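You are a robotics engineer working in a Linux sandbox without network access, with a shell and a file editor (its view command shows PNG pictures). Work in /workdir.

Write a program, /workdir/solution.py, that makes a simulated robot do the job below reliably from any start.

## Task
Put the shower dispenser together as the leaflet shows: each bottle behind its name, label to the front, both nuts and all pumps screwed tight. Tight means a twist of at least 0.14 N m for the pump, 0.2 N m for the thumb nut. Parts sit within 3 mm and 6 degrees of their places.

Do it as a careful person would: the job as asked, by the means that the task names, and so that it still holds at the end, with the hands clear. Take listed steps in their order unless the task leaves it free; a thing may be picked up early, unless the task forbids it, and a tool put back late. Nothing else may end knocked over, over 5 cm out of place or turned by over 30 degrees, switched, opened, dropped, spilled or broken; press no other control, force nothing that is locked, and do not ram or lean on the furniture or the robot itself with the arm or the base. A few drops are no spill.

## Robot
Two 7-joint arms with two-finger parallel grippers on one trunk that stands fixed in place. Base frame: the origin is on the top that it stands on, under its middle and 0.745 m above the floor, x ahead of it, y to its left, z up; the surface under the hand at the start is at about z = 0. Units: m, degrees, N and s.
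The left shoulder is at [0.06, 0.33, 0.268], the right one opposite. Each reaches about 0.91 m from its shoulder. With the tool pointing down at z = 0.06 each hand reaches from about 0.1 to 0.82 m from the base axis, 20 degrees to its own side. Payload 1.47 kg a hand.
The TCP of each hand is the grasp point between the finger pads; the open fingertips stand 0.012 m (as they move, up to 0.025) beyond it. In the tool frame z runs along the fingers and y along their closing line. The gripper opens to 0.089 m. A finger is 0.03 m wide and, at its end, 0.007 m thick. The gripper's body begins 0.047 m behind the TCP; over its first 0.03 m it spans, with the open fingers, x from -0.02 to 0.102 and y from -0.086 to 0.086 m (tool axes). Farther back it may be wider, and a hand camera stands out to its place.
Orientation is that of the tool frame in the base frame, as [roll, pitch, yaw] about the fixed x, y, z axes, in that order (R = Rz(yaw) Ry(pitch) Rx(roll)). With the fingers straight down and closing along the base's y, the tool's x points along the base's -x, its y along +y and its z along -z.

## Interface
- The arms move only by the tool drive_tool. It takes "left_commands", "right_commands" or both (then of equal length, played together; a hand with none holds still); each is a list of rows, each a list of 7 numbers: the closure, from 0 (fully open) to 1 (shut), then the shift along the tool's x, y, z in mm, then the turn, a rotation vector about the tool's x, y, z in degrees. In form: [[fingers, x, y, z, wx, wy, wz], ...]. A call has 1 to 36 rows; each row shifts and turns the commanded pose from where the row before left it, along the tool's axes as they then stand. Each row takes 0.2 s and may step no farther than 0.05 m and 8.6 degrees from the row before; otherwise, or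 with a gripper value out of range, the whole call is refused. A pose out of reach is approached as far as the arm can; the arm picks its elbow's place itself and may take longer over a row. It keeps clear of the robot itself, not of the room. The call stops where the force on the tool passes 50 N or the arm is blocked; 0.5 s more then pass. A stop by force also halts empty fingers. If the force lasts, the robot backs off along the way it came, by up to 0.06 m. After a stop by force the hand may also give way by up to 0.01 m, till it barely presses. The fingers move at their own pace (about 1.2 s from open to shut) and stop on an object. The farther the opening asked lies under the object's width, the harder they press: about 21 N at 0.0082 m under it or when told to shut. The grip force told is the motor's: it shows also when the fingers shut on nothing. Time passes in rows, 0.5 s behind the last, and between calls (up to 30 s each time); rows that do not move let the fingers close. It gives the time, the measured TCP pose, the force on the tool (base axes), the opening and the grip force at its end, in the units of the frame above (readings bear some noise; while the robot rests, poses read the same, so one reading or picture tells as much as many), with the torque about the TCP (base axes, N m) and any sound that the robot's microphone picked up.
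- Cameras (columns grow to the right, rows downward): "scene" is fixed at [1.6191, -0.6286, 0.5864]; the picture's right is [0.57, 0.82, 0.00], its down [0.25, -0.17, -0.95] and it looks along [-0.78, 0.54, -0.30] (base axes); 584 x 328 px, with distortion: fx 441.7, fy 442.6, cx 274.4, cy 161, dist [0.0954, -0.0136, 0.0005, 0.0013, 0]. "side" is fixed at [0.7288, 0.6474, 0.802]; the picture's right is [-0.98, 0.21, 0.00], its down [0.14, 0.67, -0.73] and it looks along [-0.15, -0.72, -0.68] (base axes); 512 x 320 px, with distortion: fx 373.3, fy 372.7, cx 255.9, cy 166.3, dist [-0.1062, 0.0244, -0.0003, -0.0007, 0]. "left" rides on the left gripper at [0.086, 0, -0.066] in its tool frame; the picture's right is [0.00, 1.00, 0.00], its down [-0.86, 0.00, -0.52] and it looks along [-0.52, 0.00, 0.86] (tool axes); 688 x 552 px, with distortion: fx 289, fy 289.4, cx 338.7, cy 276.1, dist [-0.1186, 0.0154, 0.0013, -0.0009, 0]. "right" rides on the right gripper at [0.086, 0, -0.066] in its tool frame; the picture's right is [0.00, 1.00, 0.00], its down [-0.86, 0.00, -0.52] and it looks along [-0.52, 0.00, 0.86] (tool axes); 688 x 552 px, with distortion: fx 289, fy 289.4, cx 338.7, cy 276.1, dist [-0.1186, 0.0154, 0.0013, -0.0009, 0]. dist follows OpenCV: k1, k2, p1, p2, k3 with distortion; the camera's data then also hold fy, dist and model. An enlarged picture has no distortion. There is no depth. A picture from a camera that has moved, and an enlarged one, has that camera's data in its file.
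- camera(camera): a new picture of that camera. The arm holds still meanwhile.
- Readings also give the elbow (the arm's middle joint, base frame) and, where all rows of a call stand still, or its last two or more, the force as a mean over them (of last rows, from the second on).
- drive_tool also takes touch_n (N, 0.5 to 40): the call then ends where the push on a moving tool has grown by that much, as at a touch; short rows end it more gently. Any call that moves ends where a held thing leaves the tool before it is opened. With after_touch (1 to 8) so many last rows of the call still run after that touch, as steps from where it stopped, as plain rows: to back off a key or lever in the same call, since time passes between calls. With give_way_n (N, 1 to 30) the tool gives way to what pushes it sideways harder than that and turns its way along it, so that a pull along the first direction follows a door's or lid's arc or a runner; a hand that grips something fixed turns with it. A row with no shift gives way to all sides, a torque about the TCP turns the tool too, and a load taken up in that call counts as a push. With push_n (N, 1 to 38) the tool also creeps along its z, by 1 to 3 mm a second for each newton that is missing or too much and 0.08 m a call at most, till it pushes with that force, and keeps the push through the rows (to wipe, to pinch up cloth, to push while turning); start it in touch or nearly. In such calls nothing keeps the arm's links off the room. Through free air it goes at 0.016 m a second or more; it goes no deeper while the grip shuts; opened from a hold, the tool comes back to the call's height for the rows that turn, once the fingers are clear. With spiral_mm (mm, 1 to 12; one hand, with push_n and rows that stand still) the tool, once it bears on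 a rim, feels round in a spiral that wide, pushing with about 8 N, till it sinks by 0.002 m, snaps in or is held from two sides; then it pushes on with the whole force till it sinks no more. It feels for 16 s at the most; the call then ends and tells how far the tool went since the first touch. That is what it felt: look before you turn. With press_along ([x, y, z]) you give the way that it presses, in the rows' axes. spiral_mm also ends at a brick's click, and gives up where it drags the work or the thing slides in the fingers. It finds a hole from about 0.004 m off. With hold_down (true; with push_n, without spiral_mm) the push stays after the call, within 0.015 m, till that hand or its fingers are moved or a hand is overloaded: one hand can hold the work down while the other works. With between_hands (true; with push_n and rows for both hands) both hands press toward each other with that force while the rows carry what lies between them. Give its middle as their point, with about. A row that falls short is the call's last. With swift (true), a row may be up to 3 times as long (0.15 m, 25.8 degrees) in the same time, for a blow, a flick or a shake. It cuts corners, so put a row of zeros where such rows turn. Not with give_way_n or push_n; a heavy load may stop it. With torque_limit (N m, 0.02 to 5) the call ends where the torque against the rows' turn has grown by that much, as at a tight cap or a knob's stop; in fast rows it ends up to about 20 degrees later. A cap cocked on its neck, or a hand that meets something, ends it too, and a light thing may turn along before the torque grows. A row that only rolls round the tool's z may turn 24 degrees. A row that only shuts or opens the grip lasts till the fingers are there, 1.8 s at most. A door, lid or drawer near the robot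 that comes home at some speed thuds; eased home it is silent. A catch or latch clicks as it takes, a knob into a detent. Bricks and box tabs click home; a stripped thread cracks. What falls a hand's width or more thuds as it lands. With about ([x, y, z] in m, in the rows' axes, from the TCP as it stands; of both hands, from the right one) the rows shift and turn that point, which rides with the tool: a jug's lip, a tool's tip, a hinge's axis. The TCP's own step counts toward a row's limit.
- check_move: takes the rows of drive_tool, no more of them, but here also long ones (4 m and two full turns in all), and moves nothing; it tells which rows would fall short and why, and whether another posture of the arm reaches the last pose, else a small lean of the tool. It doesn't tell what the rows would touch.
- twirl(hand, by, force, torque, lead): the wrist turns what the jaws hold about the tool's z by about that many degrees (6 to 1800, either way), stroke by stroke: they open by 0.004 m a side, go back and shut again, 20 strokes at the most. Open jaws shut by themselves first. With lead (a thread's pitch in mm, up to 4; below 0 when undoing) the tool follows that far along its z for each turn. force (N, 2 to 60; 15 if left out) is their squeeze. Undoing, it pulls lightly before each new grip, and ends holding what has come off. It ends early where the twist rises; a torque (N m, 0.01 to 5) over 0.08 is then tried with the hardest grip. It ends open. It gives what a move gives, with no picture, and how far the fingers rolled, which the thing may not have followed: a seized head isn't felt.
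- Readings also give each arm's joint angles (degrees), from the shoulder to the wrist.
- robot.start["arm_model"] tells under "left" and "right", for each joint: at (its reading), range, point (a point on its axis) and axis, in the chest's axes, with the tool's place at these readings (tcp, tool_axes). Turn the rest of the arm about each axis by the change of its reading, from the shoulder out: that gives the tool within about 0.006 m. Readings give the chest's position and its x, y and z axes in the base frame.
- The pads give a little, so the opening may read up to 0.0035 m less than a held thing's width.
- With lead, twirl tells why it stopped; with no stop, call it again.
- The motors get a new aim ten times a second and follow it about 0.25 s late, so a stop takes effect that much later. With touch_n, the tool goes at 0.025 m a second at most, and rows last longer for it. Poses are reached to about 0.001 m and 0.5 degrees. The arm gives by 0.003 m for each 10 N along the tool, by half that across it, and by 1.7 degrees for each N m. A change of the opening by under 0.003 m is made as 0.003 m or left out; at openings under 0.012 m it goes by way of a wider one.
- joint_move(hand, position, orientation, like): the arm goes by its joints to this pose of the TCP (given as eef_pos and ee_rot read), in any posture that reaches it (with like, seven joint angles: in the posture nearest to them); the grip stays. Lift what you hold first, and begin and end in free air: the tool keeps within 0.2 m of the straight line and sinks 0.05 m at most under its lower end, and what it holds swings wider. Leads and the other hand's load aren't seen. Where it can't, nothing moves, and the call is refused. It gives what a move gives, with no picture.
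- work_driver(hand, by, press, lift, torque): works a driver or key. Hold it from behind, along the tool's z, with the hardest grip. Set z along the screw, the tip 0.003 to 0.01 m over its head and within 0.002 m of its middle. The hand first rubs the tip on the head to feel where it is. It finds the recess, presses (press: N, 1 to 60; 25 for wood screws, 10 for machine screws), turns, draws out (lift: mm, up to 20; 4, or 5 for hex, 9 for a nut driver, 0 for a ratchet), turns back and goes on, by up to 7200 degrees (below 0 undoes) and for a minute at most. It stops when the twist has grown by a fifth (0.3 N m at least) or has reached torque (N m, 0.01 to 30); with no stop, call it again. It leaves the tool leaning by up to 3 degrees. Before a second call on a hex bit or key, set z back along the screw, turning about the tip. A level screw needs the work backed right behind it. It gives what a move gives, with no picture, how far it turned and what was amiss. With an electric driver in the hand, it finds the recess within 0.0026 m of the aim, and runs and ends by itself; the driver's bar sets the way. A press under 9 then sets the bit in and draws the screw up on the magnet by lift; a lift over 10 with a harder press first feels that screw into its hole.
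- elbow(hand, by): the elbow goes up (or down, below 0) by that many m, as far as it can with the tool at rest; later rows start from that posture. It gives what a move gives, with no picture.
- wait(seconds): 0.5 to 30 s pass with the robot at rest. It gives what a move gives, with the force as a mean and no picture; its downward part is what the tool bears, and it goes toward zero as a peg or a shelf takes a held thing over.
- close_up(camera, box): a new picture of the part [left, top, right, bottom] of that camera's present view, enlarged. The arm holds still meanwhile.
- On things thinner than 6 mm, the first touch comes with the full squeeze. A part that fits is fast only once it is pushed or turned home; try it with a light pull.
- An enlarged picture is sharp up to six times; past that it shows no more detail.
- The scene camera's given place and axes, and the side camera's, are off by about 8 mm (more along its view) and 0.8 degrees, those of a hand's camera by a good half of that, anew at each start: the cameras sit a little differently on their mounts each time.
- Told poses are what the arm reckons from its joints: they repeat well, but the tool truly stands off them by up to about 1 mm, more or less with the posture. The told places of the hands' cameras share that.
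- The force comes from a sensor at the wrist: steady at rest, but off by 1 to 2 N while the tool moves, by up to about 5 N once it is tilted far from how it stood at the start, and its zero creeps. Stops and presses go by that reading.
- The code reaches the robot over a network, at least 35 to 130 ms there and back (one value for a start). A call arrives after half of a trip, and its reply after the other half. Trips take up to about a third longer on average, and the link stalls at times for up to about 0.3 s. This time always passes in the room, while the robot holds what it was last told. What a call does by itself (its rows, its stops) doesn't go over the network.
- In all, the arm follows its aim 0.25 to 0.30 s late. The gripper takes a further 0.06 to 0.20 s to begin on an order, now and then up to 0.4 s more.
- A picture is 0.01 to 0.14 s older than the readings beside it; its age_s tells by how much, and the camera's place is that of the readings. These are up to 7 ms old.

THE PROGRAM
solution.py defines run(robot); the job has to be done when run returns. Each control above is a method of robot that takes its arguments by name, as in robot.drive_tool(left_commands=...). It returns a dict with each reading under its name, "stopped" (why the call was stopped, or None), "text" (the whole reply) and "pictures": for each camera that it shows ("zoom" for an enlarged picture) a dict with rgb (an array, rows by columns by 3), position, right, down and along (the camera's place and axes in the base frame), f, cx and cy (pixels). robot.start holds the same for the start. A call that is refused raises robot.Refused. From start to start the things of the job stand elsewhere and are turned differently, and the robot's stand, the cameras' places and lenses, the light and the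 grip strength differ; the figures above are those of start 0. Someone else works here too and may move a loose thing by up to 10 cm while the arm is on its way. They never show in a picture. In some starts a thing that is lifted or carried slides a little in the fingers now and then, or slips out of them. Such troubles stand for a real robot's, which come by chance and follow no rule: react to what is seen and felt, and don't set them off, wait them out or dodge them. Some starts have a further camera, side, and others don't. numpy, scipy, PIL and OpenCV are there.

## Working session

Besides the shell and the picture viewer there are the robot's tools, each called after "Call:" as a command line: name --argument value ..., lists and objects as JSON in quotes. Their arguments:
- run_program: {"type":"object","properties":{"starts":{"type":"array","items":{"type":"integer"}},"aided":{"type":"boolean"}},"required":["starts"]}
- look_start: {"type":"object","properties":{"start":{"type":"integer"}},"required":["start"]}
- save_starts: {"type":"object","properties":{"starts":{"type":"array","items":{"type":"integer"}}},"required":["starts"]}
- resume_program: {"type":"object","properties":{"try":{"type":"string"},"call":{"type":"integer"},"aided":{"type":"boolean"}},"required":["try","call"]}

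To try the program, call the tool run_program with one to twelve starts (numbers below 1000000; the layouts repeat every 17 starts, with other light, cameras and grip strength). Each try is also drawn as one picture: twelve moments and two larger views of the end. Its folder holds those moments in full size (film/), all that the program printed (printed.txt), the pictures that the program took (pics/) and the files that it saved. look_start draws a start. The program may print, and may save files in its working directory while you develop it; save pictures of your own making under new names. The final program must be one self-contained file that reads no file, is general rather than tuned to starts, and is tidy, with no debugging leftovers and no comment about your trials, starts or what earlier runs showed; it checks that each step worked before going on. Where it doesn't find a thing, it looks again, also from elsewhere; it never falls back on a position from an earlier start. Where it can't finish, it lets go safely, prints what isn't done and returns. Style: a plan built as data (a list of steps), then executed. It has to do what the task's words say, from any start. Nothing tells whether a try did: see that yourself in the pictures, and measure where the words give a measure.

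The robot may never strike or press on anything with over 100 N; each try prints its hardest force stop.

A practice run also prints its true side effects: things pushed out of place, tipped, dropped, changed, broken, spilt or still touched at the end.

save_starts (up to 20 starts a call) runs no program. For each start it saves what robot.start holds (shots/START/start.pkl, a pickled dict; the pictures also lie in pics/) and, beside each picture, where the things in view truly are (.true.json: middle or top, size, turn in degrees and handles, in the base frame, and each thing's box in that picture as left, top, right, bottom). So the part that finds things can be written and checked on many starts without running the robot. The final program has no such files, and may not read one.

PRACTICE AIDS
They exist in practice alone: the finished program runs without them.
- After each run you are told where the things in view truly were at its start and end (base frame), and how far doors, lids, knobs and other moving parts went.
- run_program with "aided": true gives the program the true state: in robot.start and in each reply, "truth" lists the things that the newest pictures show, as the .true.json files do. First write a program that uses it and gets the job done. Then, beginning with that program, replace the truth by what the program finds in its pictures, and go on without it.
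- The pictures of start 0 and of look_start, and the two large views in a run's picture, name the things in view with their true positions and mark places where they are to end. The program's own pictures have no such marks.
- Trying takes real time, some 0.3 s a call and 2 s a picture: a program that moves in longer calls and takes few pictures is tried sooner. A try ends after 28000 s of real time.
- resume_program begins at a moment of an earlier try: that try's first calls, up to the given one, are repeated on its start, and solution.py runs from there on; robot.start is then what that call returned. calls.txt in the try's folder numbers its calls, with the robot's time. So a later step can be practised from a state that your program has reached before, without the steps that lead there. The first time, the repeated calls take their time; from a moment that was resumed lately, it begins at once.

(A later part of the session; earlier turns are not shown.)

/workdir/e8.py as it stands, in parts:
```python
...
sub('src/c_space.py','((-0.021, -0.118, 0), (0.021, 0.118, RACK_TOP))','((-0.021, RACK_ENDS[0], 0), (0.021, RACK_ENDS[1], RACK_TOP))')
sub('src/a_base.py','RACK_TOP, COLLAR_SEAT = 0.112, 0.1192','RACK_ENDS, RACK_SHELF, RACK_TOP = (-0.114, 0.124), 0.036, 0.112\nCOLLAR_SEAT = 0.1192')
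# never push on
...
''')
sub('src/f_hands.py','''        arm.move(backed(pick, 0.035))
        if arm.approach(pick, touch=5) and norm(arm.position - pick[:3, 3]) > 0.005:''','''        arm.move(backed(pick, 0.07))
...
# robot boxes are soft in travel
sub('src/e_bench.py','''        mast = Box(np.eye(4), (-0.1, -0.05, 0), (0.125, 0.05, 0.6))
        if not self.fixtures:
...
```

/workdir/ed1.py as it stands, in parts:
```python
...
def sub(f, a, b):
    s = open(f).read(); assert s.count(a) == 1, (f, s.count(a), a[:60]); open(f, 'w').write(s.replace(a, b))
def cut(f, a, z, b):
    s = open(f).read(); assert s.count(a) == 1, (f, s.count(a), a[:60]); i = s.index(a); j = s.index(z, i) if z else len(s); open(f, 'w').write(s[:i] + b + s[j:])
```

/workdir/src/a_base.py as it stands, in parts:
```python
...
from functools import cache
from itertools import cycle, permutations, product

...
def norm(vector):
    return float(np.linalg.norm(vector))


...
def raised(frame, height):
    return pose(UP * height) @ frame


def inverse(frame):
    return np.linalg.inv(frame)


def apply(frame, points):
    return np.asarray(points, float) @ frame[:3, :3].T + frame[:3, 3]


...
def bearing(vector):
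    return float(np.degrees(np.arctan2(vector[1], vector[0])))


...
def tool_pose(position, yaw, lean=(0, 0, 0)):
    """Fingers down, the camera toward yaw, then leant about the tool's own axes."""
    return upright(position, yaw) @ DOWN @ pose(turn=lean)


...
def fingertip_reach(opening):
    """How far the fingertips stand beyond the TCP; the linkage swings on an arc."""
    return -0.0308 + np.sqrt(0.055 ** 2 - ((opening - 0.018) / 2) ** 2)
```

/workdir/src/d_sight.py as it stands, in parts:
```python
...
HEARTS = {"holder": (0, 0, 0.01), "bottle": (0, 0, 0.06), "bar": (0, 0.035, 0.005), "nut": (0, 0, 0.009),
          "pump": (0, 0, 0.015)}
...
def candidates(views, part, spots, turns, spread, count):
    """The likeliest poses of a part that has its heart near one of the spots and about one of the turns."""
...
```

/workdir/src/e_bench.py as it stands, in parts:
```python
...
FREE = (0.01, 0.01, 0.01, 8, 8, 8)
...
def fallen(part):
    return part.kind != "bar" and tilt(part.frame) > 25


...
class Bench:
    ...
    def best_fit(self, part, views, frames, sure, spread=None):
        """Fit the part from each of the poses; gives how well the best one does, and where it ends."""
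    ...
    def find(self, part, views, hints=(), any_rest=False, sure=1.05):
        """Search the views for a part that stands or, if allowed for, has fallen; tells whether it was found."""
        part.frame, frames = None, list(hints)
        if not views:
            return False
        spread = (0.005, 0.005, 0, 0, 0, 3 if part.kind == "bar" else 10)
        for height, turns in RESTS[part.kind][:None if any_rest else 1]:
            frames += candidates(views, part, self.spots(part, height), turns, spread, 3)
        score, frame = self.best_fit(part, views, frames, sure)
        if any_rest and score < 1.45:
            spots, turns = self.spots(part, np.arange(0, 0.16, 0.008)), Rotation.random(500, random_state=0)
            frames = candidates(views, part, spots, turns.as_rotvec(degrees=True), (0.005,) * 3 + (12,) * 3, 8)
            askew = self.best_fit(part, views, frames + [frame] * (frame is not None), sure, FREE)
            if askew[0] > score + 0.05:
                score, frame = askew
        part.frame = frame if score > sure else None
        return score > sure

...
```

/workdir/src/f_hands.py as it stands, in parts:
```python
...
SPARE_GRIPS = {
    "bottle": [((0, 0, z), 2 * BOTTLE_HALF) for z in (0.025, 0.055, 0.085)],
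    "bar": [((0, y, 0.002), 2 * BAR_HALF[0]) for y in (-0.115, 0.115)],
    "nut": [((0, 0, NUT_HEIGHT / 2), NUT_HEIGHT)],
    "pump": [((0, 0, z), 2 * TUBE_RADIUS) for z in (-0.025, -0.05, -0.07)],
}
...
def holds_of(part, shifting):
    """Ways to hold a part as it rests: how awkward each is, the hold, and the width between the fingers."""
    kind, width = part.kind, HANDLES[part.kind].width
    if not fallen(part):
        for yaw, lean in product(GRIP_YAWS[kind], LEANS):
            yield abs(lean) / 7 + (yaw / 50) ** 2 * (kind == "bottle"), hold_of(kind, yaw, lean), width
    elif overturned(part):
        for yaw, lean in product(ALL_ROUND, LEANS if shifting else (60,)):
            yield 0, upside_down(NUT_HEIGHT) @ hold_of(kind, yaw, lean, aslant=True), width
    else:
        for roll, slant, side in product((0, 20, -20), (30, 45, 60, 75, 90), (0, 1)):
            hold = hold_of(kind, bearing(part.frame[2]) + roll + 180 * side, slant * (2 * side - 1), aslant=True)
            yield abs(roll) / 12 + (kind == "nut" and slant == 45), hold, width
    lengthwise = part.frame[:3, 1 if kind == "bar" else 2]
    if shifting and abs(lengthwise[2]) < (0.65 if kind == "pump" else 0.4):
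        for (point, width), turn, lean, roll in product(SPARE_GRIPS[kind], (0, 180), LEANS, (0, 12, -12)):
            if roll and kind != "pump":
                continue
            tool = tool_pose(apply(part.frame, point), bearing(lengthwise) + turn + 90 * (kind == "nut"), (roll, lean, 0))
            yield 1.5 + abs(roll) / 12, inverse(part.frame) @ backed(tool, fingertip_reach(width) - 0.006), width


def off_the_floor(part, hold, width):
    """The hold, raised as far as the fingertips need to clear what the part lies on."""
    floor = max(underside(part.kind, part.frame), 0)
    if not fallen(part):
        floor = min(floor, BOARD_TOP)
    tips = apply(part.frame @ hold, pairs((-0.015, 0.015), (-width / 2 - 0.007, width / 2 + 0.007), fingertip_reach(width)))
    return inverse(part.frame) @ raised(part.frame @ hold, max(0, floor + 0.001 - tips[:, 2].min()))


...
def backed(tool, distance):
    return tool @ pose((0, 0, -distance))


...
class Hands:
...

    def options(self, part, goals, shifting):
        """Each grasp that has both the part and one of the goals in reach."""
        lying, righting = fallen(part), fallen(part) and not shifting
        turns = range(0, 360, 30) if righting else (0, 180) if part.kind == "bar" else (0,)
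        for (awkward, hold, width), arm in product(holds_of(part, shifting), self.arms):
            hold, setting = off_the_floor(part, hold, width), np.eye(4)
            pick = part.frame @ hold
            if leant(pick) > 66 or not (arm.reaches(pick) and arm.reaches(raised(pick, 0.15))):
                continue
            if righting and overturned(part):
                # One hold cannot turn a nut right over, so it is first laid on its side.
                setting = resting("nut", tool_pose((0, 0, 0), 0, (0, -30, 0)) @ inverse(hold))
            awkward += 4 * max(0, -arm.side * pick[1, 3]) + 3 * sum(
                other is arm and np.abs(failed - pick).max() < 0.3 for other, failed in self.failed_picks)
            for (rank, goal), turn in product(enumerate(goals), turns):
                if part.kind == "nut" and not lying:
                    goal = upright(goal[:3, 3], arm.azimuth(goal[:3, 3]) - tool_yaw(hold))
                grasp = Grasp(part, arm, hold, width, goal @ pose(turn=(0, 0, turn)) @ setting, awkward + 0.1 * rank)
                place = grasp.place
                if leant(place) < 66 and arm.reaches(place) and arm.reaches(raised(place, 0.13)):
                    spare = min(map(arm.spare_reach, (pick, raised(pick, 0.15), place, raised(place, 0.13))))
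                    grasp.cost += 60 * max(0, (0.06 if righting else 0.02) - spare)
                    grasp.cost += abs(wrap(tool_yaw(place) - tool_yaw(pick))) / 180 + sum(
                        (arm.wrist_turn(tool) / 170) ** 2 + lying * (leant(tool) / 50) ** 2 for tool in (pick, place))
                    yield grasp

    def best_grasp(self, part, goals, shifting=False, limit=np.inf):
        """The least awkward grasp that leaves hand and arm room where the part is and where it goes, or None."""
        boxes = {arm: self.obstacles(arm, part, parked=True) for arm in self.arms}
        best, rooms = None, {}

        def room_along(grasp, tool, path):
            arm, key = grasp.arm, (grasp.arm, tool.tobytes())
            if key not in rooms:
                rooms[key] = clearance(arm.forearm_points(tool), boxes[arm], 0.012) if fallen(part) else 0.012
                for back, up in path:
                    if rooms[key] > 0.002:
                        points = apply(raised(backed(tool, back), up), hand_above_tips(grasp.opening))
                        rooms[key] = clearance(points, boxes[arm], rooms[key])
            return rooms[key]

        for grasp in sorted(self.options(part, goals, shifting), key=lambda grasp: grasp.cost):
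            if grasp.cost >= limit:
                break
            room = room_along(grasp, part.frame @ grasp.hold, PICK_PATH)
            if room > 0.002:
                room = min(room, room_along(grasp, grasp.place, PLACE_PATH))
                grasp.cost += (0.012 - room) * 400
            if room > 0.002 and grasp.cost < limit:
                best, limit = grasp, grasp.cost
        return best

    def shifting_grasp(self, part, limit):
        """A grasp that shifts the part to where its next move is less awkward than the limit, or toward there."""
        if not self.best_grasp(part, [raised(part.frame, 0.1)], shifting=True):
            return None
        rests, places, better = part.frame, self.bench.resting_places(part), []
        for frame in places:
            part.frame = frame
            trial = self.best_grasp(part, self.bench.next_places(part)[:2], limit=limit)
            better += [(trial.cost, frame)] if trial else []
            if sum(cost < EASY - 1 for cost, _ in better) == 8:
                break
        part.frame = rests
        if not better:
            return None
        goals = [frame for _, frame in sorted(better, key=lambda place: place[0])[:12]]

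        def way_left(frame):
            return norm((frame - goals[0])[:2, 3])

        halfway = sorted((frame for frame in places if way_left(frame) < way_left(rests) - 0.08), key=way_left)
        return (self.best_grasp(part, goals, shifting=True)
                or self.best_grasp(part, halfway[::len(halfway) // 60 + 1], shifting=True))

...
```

```bash
cd /workdir && cat > e9.py <<'E'
from ed1 import *
cut('src/e_bench.py','        if any_rest and score < 1.45:','            if askew[0]','''        if any_rest:
            frames = [frame] * (frame is not None)
            if score < 1.5:
                spots, turns = self.spots(part, np.arange(0, 0.16, 0.008)), Rotation.random(500, random_state=0)
                frames += candidates(views, part, spots, turns.as_rotvec(degrees=True), (0.005,) * 3 + (12,) * 3, 8)
            askew = self.best_fit(part, views, frames, sure, FREE)
''')
sub('src/a_base.py','import cycle, permutations','import cycle, islice, permutations')
sub('src/f_hands.py','for z in (-0.025, -0.05, -0.07)]','for z in np.arange(-0.08, -0.015, 0.01)]')
cut('src/f_hands.py','    if shifting and abs(lengthwise[2])','def off_the_floor','''    if shifting and abs(lengthwise[2]) < (0.65 if kind == "pump" else 0.4):
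        rolls = (0, 8, -8, 16, -16) if kind == "pump" else (0,)
        for (point, width), turn, lean, roll in product(SPARE_GRIPS[kind], (0, 180), range(-35, 36, 5), rolls):
            tool = tool_pose(apply(part.frame, point), bearing(lengthwise) + turn + 90 * (kind == "nut"), (roll, lean, 0))
            hold = inverse(part.frame) @ backed(tool, fingertip_reach(width) - 0.006)
            yield 1 + 15 * norm(np.subtract(point, HEARTS[kind])) + abs(roll) / 12 + abs(lean) / 40, hold, width


''')
sub('src/f_hands.py','''    def options(self, part, goals, shifting):
        """Each grasp that has both the part and one of the goals in reach."""
        lying, righting = fallen(part), fallen(part) and not shifting
''','''    def options(self, part, goals, shifting_holds):
        """Each grasp that has both the part and one of the goals in reach."""
        lying, righting = fallen(part), fallen(part) and not shifting_holds
''')
sub('src/f_hands.py','product(holds_of(part, shifting), self.arms)','product(shifting_holds or holds_of(part, shifting=False), self.arms)')
sub('src/f_hands.py','def best_grasp(self, part, goals, shifting=False, limit=np.inf):','def best_grasp(self, part, goals, shifting_holds=(), limit=np.inf):')
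sub('src/f_hands.py','self.options(part, goals, shifting)','self.options(part, goals, shifting_holds)')
sub('src/f_hands.py','''        if not self.best_grasp(part, [raised(part.frame, 0.1)], shifting=True):
            return None
''','''        holds = sorted(holds_of(part, shifting=True), key=lambda hold: hold[0])
        holds = list(islice((hold for hold in holds if self.best_grasp(part, [raised(part.frame, 0.1)], [hold])), 100))
        if not holds:
            return None
''')
sub('src/f_hands.py','''        return (self.best_grasp(part, goals, shifting=True)
                or self.best_grasp(part, halfway[::len(halfway) // 60 + 1], shifting=True))''','''        return self.best_grasp(part, goals, holds) or self.best_grasp(part, halfway[::len(halfway) // 60 + 1], holds)''')
E
python3 e9.py && ./build.sh && (OMP_NUM_THREADS=1 nohup python3 t18.py > v/mc2.txt 2>&1 &) ; OMP_NUM_THREADS=1 timeout 560 python3 t25.py; sleep 100; grep -A1 "^==" v/mc2.txt | grep -v "^--" | paste - - | cut -c1-170
```

```text
1792 solution.py
028_start1 pump 2 [535, 537, 539, 541] True (array([ 66.1, 229. ,  51.7]), array([4.6, 7.3, 5. ]))
    l cost 7.8 goal tilt 60 at [ 76.1 188.5] lean 13@26->13@90 spare 0.26 0.16 0.006 4 s
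    l cost 3.7 goal tilt 0 at [-0.2 -0.3] lean 0@-55->60@-108 spare 0.19 0.08 0.032 0 s
    final l cost 0.3 goal tilt 0 at [-0.2 -0.3] lean 0@30->0@30 spare 0.17 0.17
028_start1 pump 2 [544, 547, 550, 553] True (array([ 66.2, 228.4,  52.8]), array([4.5, 7.4, 4.9]))
    l cost 6.3 goal tilt 60 at [109.7 147. ] lean 13@27->13@65 spare 0.26 0.16 0.006 5 s
    l cost 2.2 goal tilt 0 at [-0.2 -0.3] lean 15@-81->45@-94 spare 0.15 0.14 0.032 0 s
    final l cost 1.0 goal tilt 0 at [-0.2 -0.3] lean 0@30->0@30 spare 0.17 0.17
028_start15 thumb nut 2 [135, 137, 139, 141] True (array([ 88.2, 256.5,  16.3]), array([ -0.,   0., -10.]))
    NONE None 1 s
028_start15 thumb nut 2 [143, 145, 147, 149] True (array([ 88.5, 256.9,  15.8]), array([ -0.,   0., -10.]))
    NONE None 1 s
028_start6 pump 1 [308, 310, 312, 314] True (array([-145.8,  153. ,    8.9]), array([-3.6, -9.3, -0.1]))
    NONE None 2 s
028_start6 pump 2 [400, 402, 404, 406] True (array([-145.9,  152.9,    8.5]), array([-3.7, -9.3,  0. ]))
    NONE None 2 s
028_start6 pump 3 [493, 495, 497, 500] True (array([-145.8,  153.1,    8.5]), array([-3.7, -9.3, -0. ]))
    NONE None 2 s
028_start3 shower gel bottle [98, 100, 102, 104] False False
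028_start8 locking bar [100, 102, 104, 106] True (array([65. ,  5. ,  5.7]), array([ 2.8, -0. ,  9.6]))
    l cost 6.9 goal tilt 0 at [141.2   0.9] lean 25@-66->29@-37 spare 0.18 0.17 0.044 0 s
    final r cost 0.2 goal tilt 0 at [0. 0.] lean 0@21->0@-45 spare 0.05 0.16
== 1_0 pump 1 [-55.2 202.3]	    NONE None 7 s
== 1_1 thumb nut 2 [ 36.5 161.7]	    l cost 6.9 goal tilt 90 at [ 150. -169.] lean 25@-168->25@35 spare 0.10 0.06 0.016 13 s
== 1_13 pump 1 [-31.3 191. ]	    l cost 7.3 goal tilt 96 at [156.3 133.5] lean 10@-113->10@82 spare 0.23 0.11 0.006 8 s
== 1_15 pump 3 [  1.4 206.1]	    l cost 4.1 goal tilt 96 at [ 152.2 -134.8] lean 9@-17->9@51 spare 0.25 0.12 0.006 8 s
== 1_20 pump 1 [ 42.  197.2]	    l cost 3.3 goal tilt 96 at [159.4 131.6] lean 0@141->0@-133 spare 0.14 0.04 0.006 6 s
== 1_30 thumb nut 2 [ 65.9 217. ]	    l cost 1.3 goal tilt 180 at [110. 120.] lean 20@123->20@130 spare 0.12 0.04 0.0246 2 s
== 1_31 pump 2 [-53.2 334.1]	    l cost 4.1 goal tilt 96 at [157.4 173. ] lean 8@-163->8@157 spare 0.26 0.05 0.006 10 s
== 1_33 pump 3 [204.4 222.3]	    l cost 2.0 goal tilt 96 at [160.5 170.6] lean 0@-86->0@-40 spare 0.07 0.11 0.006 9 s
== 1_37 pump 1 [ 16.8 315.8]	    NONE None 2 s
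== 1_39 pump 1 [-84.1 198.2]	    NONE None 3 s
== 1_4 pump 2 [ 89.9 213.3]	    NONE None 2 s
== 1_43 pump 1 [-15.9 317. ]	    NONE None 2 s
== 1_49 pump 2 [ 21.9 476.3]	    l cost 0.4 goal tilt 96 at [156.  173.6] lean 6@54->6@84 spare 0.25 0.08 0.032 18 s
== 1_51 pump 1 [-96.6 243.9]	    NONE None 2 s
== 1_55 pump 2 [ 69.1 184.3]	    r cost 3.8 goal tilt 96 at [157.8 132.7] lean 16@35->16@72 spare 0.06 0.05 0.006 5 s
== 1_58 thumb nut 2 [  7.2 196. ]	    NONE None 1 s
== 1_59 pump 3 [137.8 200.4]	    l cost 2.9 goal tilt 96 at [161.1 110. ] lean 10@3->10@-19 spare 0.09 0.04 0.006 25 s
== 1_8 pump 2 [-44.6 212.6]	
```

```bash
cd /workdir && ls && wc -l src/*.py solution.py && cat build.sh && ps aux | grep python | head
```

```text
ba0.py
build.sh
c004.npy
dd.py
dev_drop.py
dev_exp1.py
dev_exp2.py
dev_log.py
dev_noscrew.py
dev_truth_bench.py
e2.py
e3.py
e5.py
e6.py
e7.py
e8.py
e9.py
ed1.py
falls.py
fk.py
lg.sh
lib0.py
lib1.py
m1.py
m2.py
m3.py
mock.py
mont.py
off.py
pics
runs
shots
solution.py
src
src_v1
src_v2
src_v3
src_v4
src_v5
st1.py
start0
t1.py
t10.py
t11.py
t12.py
t13.py
t14.py
t15.py
t16.py
t17.py
t18.py
t19.py
t2.py
t20.py
t21.py
t22.py
t23.py
t24.py
t25.py
t26.py
t3.py
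t4.py
t5.py
t6.py
t7.py
t8.py
t9.py
truth_tab.py
v
vh.py
   131 src/a_base.py
   196 src/b_arm.py
    86 src/c_space.py
   356 src/d_sight.py
   341 src/e_bench.py
   414 src/f_hands.py
   268 src/g_job.py
  1792 solution.py
  3584 total
#!/bin/bash
cd /workdir; cat src/[a-g]_*.py "$@" > solution.py; python3 -c "import ast;ast.parse(open('solution.py').read())"; python3 -m pyflakes solution.py 2>/dev/null; wc -l solution.py
agent     7489  0.0  0.0   4320  2684 ?        S    03:27   0:00 grep python
```

```bash
cd /workdir && cat src/a_base.py src/b_arm.py
```

```text
"""Assemble the shower dispenser: three bottles, the locking bar, two thumb nuts, three pumps.

Poses are 4x4 matrices in the base frame. A part's frame has its origin under the middle of its
foot, z up and x toward its front (name plates, label, nozzle). Lengths in m, angles in degrees.
"""
from contextlib import suppress
from dataclasses import dataclass, replace
from functools import cache
from itertools import cycle, islice, permutations, product

import cv2
import numpy as np
from scipy.spatial import ConvexHull
from scipy.spatial.transform import Rotation

# ---------------------------------------------------------------- dimensions of the kit

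BOARD_TOP = 0.009
BASE_HALF, BASE_TOP = (0.045, 0.140), 0.012
POCKET_YS, POCKET_HALF, POCKET_TOP = (-0.07, 0.0, 0.07), 0.031, 0.037
POST_YS, POST_RADIUS, POST_TOP, STUD_TOP = (-0.122, 0.122), 0.007, 0.117, 0.136
BOTTLE_HALF, BOTTLE_SHOULDER, BOTTLE_TOP = 0.025, 0.105, 0.131
NECK_RADIUS, MOUTH_RADIUS = 0.012, 0.0095
BAR_HALF, BAR_THICK, BAR_REST = (0.022, 0.137), 0.006, 0.012
NUT_RADIUS, NUT_HEIGHT = 0.0123, 0.016
COLLAR_RADIUS, COLLAR_HEIGHT, HEAD_RADIUS, PUMP_TOP = 0.016, 0.016, 0.0113, 0.040
NOZZLE_REACH, TUBE_RADIUS, TUBE_LENGTH = 0.032, 0.003, 0.100
RACK_ENDS, RACK_SHELF, RACK_TOP = (-0.114, 0.124), 0.036, 0.112
COLLAR_SEAT = 0.1192


@dataclass(frozen=True)
class Thread:
    """Its pitch, the turn from its start until it is tight, the twist to feel, and the last pull after that."""
    pitch: float
    travel: float
    twist: float
    last_pull: int

    @property
    def depth(self):
        return self.pitch * self.travel / 360


THREADS = {"nut": Thread(0.001, 2160, 0.22, 75), "pump": Thread(0.003, 714, 0.17, 9)}

# ---------------------------------------------------------------- the robot

FULL_OPENING = 0.0888
SHOULDER = {"left": np.array([0.06, 0.33, 0.268]), "right": np.array([0.06, -0.33, 0.268])}
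UPPER_ARM, FOREARM, WRIST_OFFSET, HAND_LENGTH = 0.298, 0.351, 0.076, 0.247
CAMERA = np.array([0.086, 0.0, -0.066])
WRIST_RANGE = 150
UP = np.array([0.0, 0.0, 1.0])
DOWN = np.diag([1.0, -1.0, -1.0, 1.0])


class Setback(Exception):
    """A step did not work out this time; it may be tried again."""


def wrap(angle):
    return (angle + 180) % 360 - 180


def norm(vector):
    return float(np.linalg.norm(vector))


def pose(position=(0, 0, 0), turn=(0, 0, 0)):
    """Pose from a position and a rotation vector."""
    out = np.eye(4)
    out[:3, :3] = cv2.Rodrigues(np.radians(np.array(turn, float)))[0]
    out[:3, 3] = position
    return out


def upright(position, yaw):
    return pose(position, (0, 0, yaw))


def raised(frame, height):
    return pose(UP * height) @ frame


def inverse(frame):
    return np.linalg.inv(frame)


def apply(frame, points):
    return np.asarray(points, float) @ frame[:3, :3].T + frame[:3, 3]


def turn_of(frame):
    return Rotation.from_matrix(frame[:3, :3]).as_rotvec(degrees=True)


def heading(frame):
    """Turn about the vertical that is left when the tilt is taken out."""
    return float(np.degrees(np.arctan2(frame[1, 0] - frame[0, 1], frame[0, 0] + frame[1, 1])))


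def bearing(vector):
    return float(np.degrees(np.arctan2(vector[1], vector[0])))


def tilt(frame):
    return float(np.degrees(np.arccos(np.clip(frame[2, 2], -1, 1))))


def tool_pose(position, yaw, lean=(0, 0, 0)):
    """Fingers down, the camera toward yaw, then leant about the tool's own axes."""
    return upright(position, yaw) @ DOWN @ pose(turn=lean)


def tool_yaw(tool):
    return heading(tool @ DOWN)


def tool_lean(tool):
    return turn_of(inverse(tool_pose((0, 0, 0), tool_yaw(tool))) @ tool)


def leant(tool):
    return tilt(tool @ DOWN)


def fingertip_reach(opening):
    """How far the fingertips stand beyond the TCP; the linkage swings on an arc."""
    return -0.0308 + np.sqrt(0.055 ** 2 - ((opening - 0.018) / 2) ** 2)


# ---------------------------------------------------------------- moving

class Link:
    """The connection to the robot, with its latest readings."""

    def __init__(self, robot):
        self.robot = robot
        self.state = dict(robot.start)

    def act(self, control, **arguments):
        try:
            reply = getattr(self.robot, control)(**arguments)
        except self.robot.Refused as refusal:
            raise Setback(f"{control} was refused: {refusal}") from None
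        self.state.update(reply)
        return reply


class Arm:
    def __init__(self, link, name):
        self.link, self.name = link, name
        self.side = 1 if name == "left" else -1
        self.closure = 0.0
        self.aim = self.tool
        self.lens = Lens()

    def read(self, key):
        return np.array(self.link.state[f"{self.name}_{key}"], float)

    @property
    def tool(self):
        turn = Rotation.from_euler("xyz", self.read("ee_rot"), degrees=True)
        return pose(self.read("eef_pos"), turn.as_rotvec(degrees=True))

    @property
    def position(self):
        return self.read("eef_pos")

    @property
    def opening(self):
        return float(self.read("opening"))

    def azimuth(self, position):
        """The tool's yaw at which the last joint is in the middle of its range."""
        return bearing(position - SHOULDER[self.name])

    def wrist_turn(self, tool):
        return wrap(tool_yaw(tool) - self.azimuth(tool[:3, 3]))

    @property
    def yaw(self):
        """The aimed yaw, counted on past a half turn as the last joint counts it."""
        rough = self.azimuth(self.position) + self.side * self.read("joint angles")[6]
        return rough + wrap(tool_yaw(self.aim) - rough)

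    def wrist(self, tool):
        """The way from the shoulder to the middle of the wrist."""
        axis = tool[:3, 2]
        flange = tool[:3, 3] - HAND_LENGTH * axis - SHOULDER[self.name]
        outward = flange * (1, 1, 0) - (flange[:2] @ axis[:2]) * axis
        return flange - WRIST_OFFSET * outward / norm(outward)

    def spare_reach(self, tool):
        wrist = self.wrist(tool)
        return min(UPPER_ARM + FOREARM - 0.009 - norm(wrist), norm(wrist[:2]) - 0.10 + min(wrist[2], 0))

    def forearm_points(self, tool):
        """The outline of the elbow and the forearm, with the elbow as high as it goes."""
        wrist = self.wrist(tool)
        way = wrist / norm(wrist)
        above = (UP - way[2] * way) / np.sqrt(1 - way[2] ** 2)
        out = (UPPER_ARM ** 2 - FOREARM ** 2 + norm(wrist) ** 2) / (2 * norm(wrist))
        elbow = out * way + np.sqrt(max(0, UPPER_ARM ** 2 - out ** 2)) * above
        girth = np.linspace(0.085, 0.055, 8)[:, None, None] * np.vstack([np.eye(3), -np.eye(3)])
        return (SHOULDER[self.name] + np.linspace(elbow, wrist, 8)[:, None] + girth).reshape(-1, 3)

    def reaches(self, tool):
        return self.spare_reach(tool) > 0 and abs(self.wrist_turn(tool)) <= WRIST_RANGE

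    def run(self, control, **arguments):
        """Call a control that leaves the aim where the tool is."""
        reply = self.link.act(control, **arguments)
        self.aim = self.tool
        return reply

    def drive(self, rows, **options):
        """Play rows of [shift in m, turn]; returns why they were stopped, or None."""
        for first in range(0, len(rows), 36):
            part = np.array(rows[first:first + 36], float)
            commands = [[self.closure, *(row[:3] * 1000).tolist(), *row[3:].tolist()] for row in part]
            aim = self.aim
            stopped = self.run("drive_tool", **{f"{self.name}_commands": commands}, **options)["stopped"]
            if stopped:
                return stopped
            for row in part:
                aim = aim @ pose(row[:3], row[3:])
            # The readings scatter about the aim, so they correct it only in part.
            slip = inverse(self.aim) @ aim
            if norm(slip[:3, 3]) < 0.002 and norm(turn_of(slip)) < 1:
                self.aim = self.aim @ pose(0.7 * slip[:3, 3], 0.7 * turn_of(slip))
        return None

    def detour(self, first, last):
        """A waypoint that keeps a wide swing from passing close to the shoulder."""
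        ends = [tool[:2, 3] - SHOULDER[self.name][:2] for tool in (first, last)]
        middle = (ends[0] + ends[1]) / 2
        radius = min(map(norm, ends))
        if norm(middle) > min(radius, 0.33) - 0.01:
            return []
        spot = np.r_[SHOULDER[self.name][:2] + middle * radius / norm(middle), first[2, 3]]
        turn = (self.wrist_turn(first) + self.wrist_turn(last)) / 2
        return [tool_pose(spot, self.azimuth(spot) + turn, (tool_lean(first) + tool_lean(last)) / 2)]

    def within_reach(self, tool):
        """The pose, drawn in toward the shoulder as far as the arm needs."""
        inward = upright((0, 0, 0), self.azimuth(tool[:3, 3]))[:3, 0] * -0.01
        for _ in range(15):
            if self.spare_reach(tool) > 0.003 or norm(tool[:2, 3] - SHOULDER[self.name][:2]) < 0.4:
                break
            tool = pose(inward) @ tool
        return tool

    def sweep(self, targets, start, speed=0.1, spin=60, yaw=None):
        """Poses a row apart along straight legs; the wrist takes the way round that its range allows."""
        poses, here, yaw_here = [], start, self.yaw
        for target in targets:
            yaw_there = self.azimuth(target[:3, 3]) + self.wrist_turn(target) if yaw is None else yaw
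            if abs(wrap(yaw_there - yaw_here)) < 20 and abs(self.wrist_turn(target)) > WRIST_RANGE:
                yaw_there = yaw_here + wrap(yaw_there - yaw_here)
            before = np.r_[here[:3, 3], yaw_here, tool_lean(here)]
            change = np.r_[target[:3, 3], yaw_there, tool_lean(target)] - before
            angle = abs(change[3]) + norm(change[4:])
            count = int(np.ceil(max(norm(change[:3]) / speed, angle / spin) / 0.2 - 1e-4))
            weights = np.r_[0.5, np.ones(count - 1), 0.5] if count > 1 else np.ones(count)
            for share in np.cumsum(weights) / weights.sum():
                values = before + share * change
                poses.append(tool_pose(values[:3], values[3], values[4:]))
            here, yaw_here = target, yaw_there
        return poses

    def rows_through(self, targets, speed, spin, yaw=None):
        poses = [self.aim, *self.sweep(targets, self.aim, speed, spin, yaw)]
        steps = [inverse(here) @ there for here, there in zip(poses, poses[1:])]
        return [np.r_[step[:3, 3], turn_of(step)] for step in steps]

    def move(self, *targets, speed=0.2, yaw=None, brisk=False):
        """Move through free air and make sure of arriving."""
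        rows = self.rows_through(targets, speed, 90 if brisk else 42, yaw)
        stopped = self.drive(rows + [np.zeros(6)] * (2 if brisk else 1), **({"swift": True} if brisk else {}))
        if not stopped and not self.stands_at(targets[-1]):
            stopped = self.drive([np.zeros(6)] * 2) or norm(self.read("contact_force")) > 8 and "it met something"
        if not stopped and not self.stands_at(targets[-1]):
            stopped = self.drive(self.rows_through(targets[-1:], 0.05, 20, yaw) + [np.zeros(6)] * 2)
        if stopped or not self.stands_at(targets[-1]):
            raise Setback(f"the {self.name} hand did not arrive ({stopped or 'out of reach'})")

    def stands_at(self, target):
        miss = inverse(target) @ self.tool
        return norm(miss[:3, 3]) < 0.003 and norm(turn_of(miss)) < 2

    def approach(self, target, touch, speed=0.025):
        """Move slowly until something is touched; tells whether it was."""
        return self.drive(self.rows_through([target], speed, 20), touch_n=touch) is not None

    def look(self, at=None, zoom=1):
        """A picture of the hand's camera, enlarged round a point if asked."""
        view = View(self.link.act("camera", camera=self.name)["pictures"][self.name], self)
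        if zoom == 1:
            return view
        size = np.array(view.rgb.shape[1::-1])
        half = size / zoom / 2
        middle = np.clip(view.pixels(at), half, size - half)
        box = [int(edge) for edge in (*(middle - half), *(middle + half))]
        return View(self.link.act("close_up", camera=self.name, box=box)["pictures"]["zoom"], self)

    def set_opening(self, opening):
        """Have the fingers go to this opening during the next move."""
        self.closure = float(np.clip(1 - opening / FULL_OPENING, 0, 1))

    def grip(self, opening=0.0):
        self.set_opening(opening)
        self.drive([np.zeros(6)])

    def swing(self, tool):
        """Go by the joints, into the posture that has the elbow up over the line from the shoulder to the wrist."""
        like = [-self.side * bearing(self.wrist(tool)), 10, 0, 90, 0, 80, self.side * self.wrist_turn(tool)]
        self.run("joint_move", hand=self.name, position=tool[:3, 3].tolist(), like=[float(angle) for angle in like],
                 orientation=Rotation.from_matrix(tool[:3, :3]).as_euler("xyz", degrees=True).tolist())
        if leant(tool) > 25:
            with suppress(Setback):
                self.run("elbow", hand=self.name, by=0.2)

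    @property
    def strayed(self):
        return abs(self.read("joint angles")[2]) > 25
```

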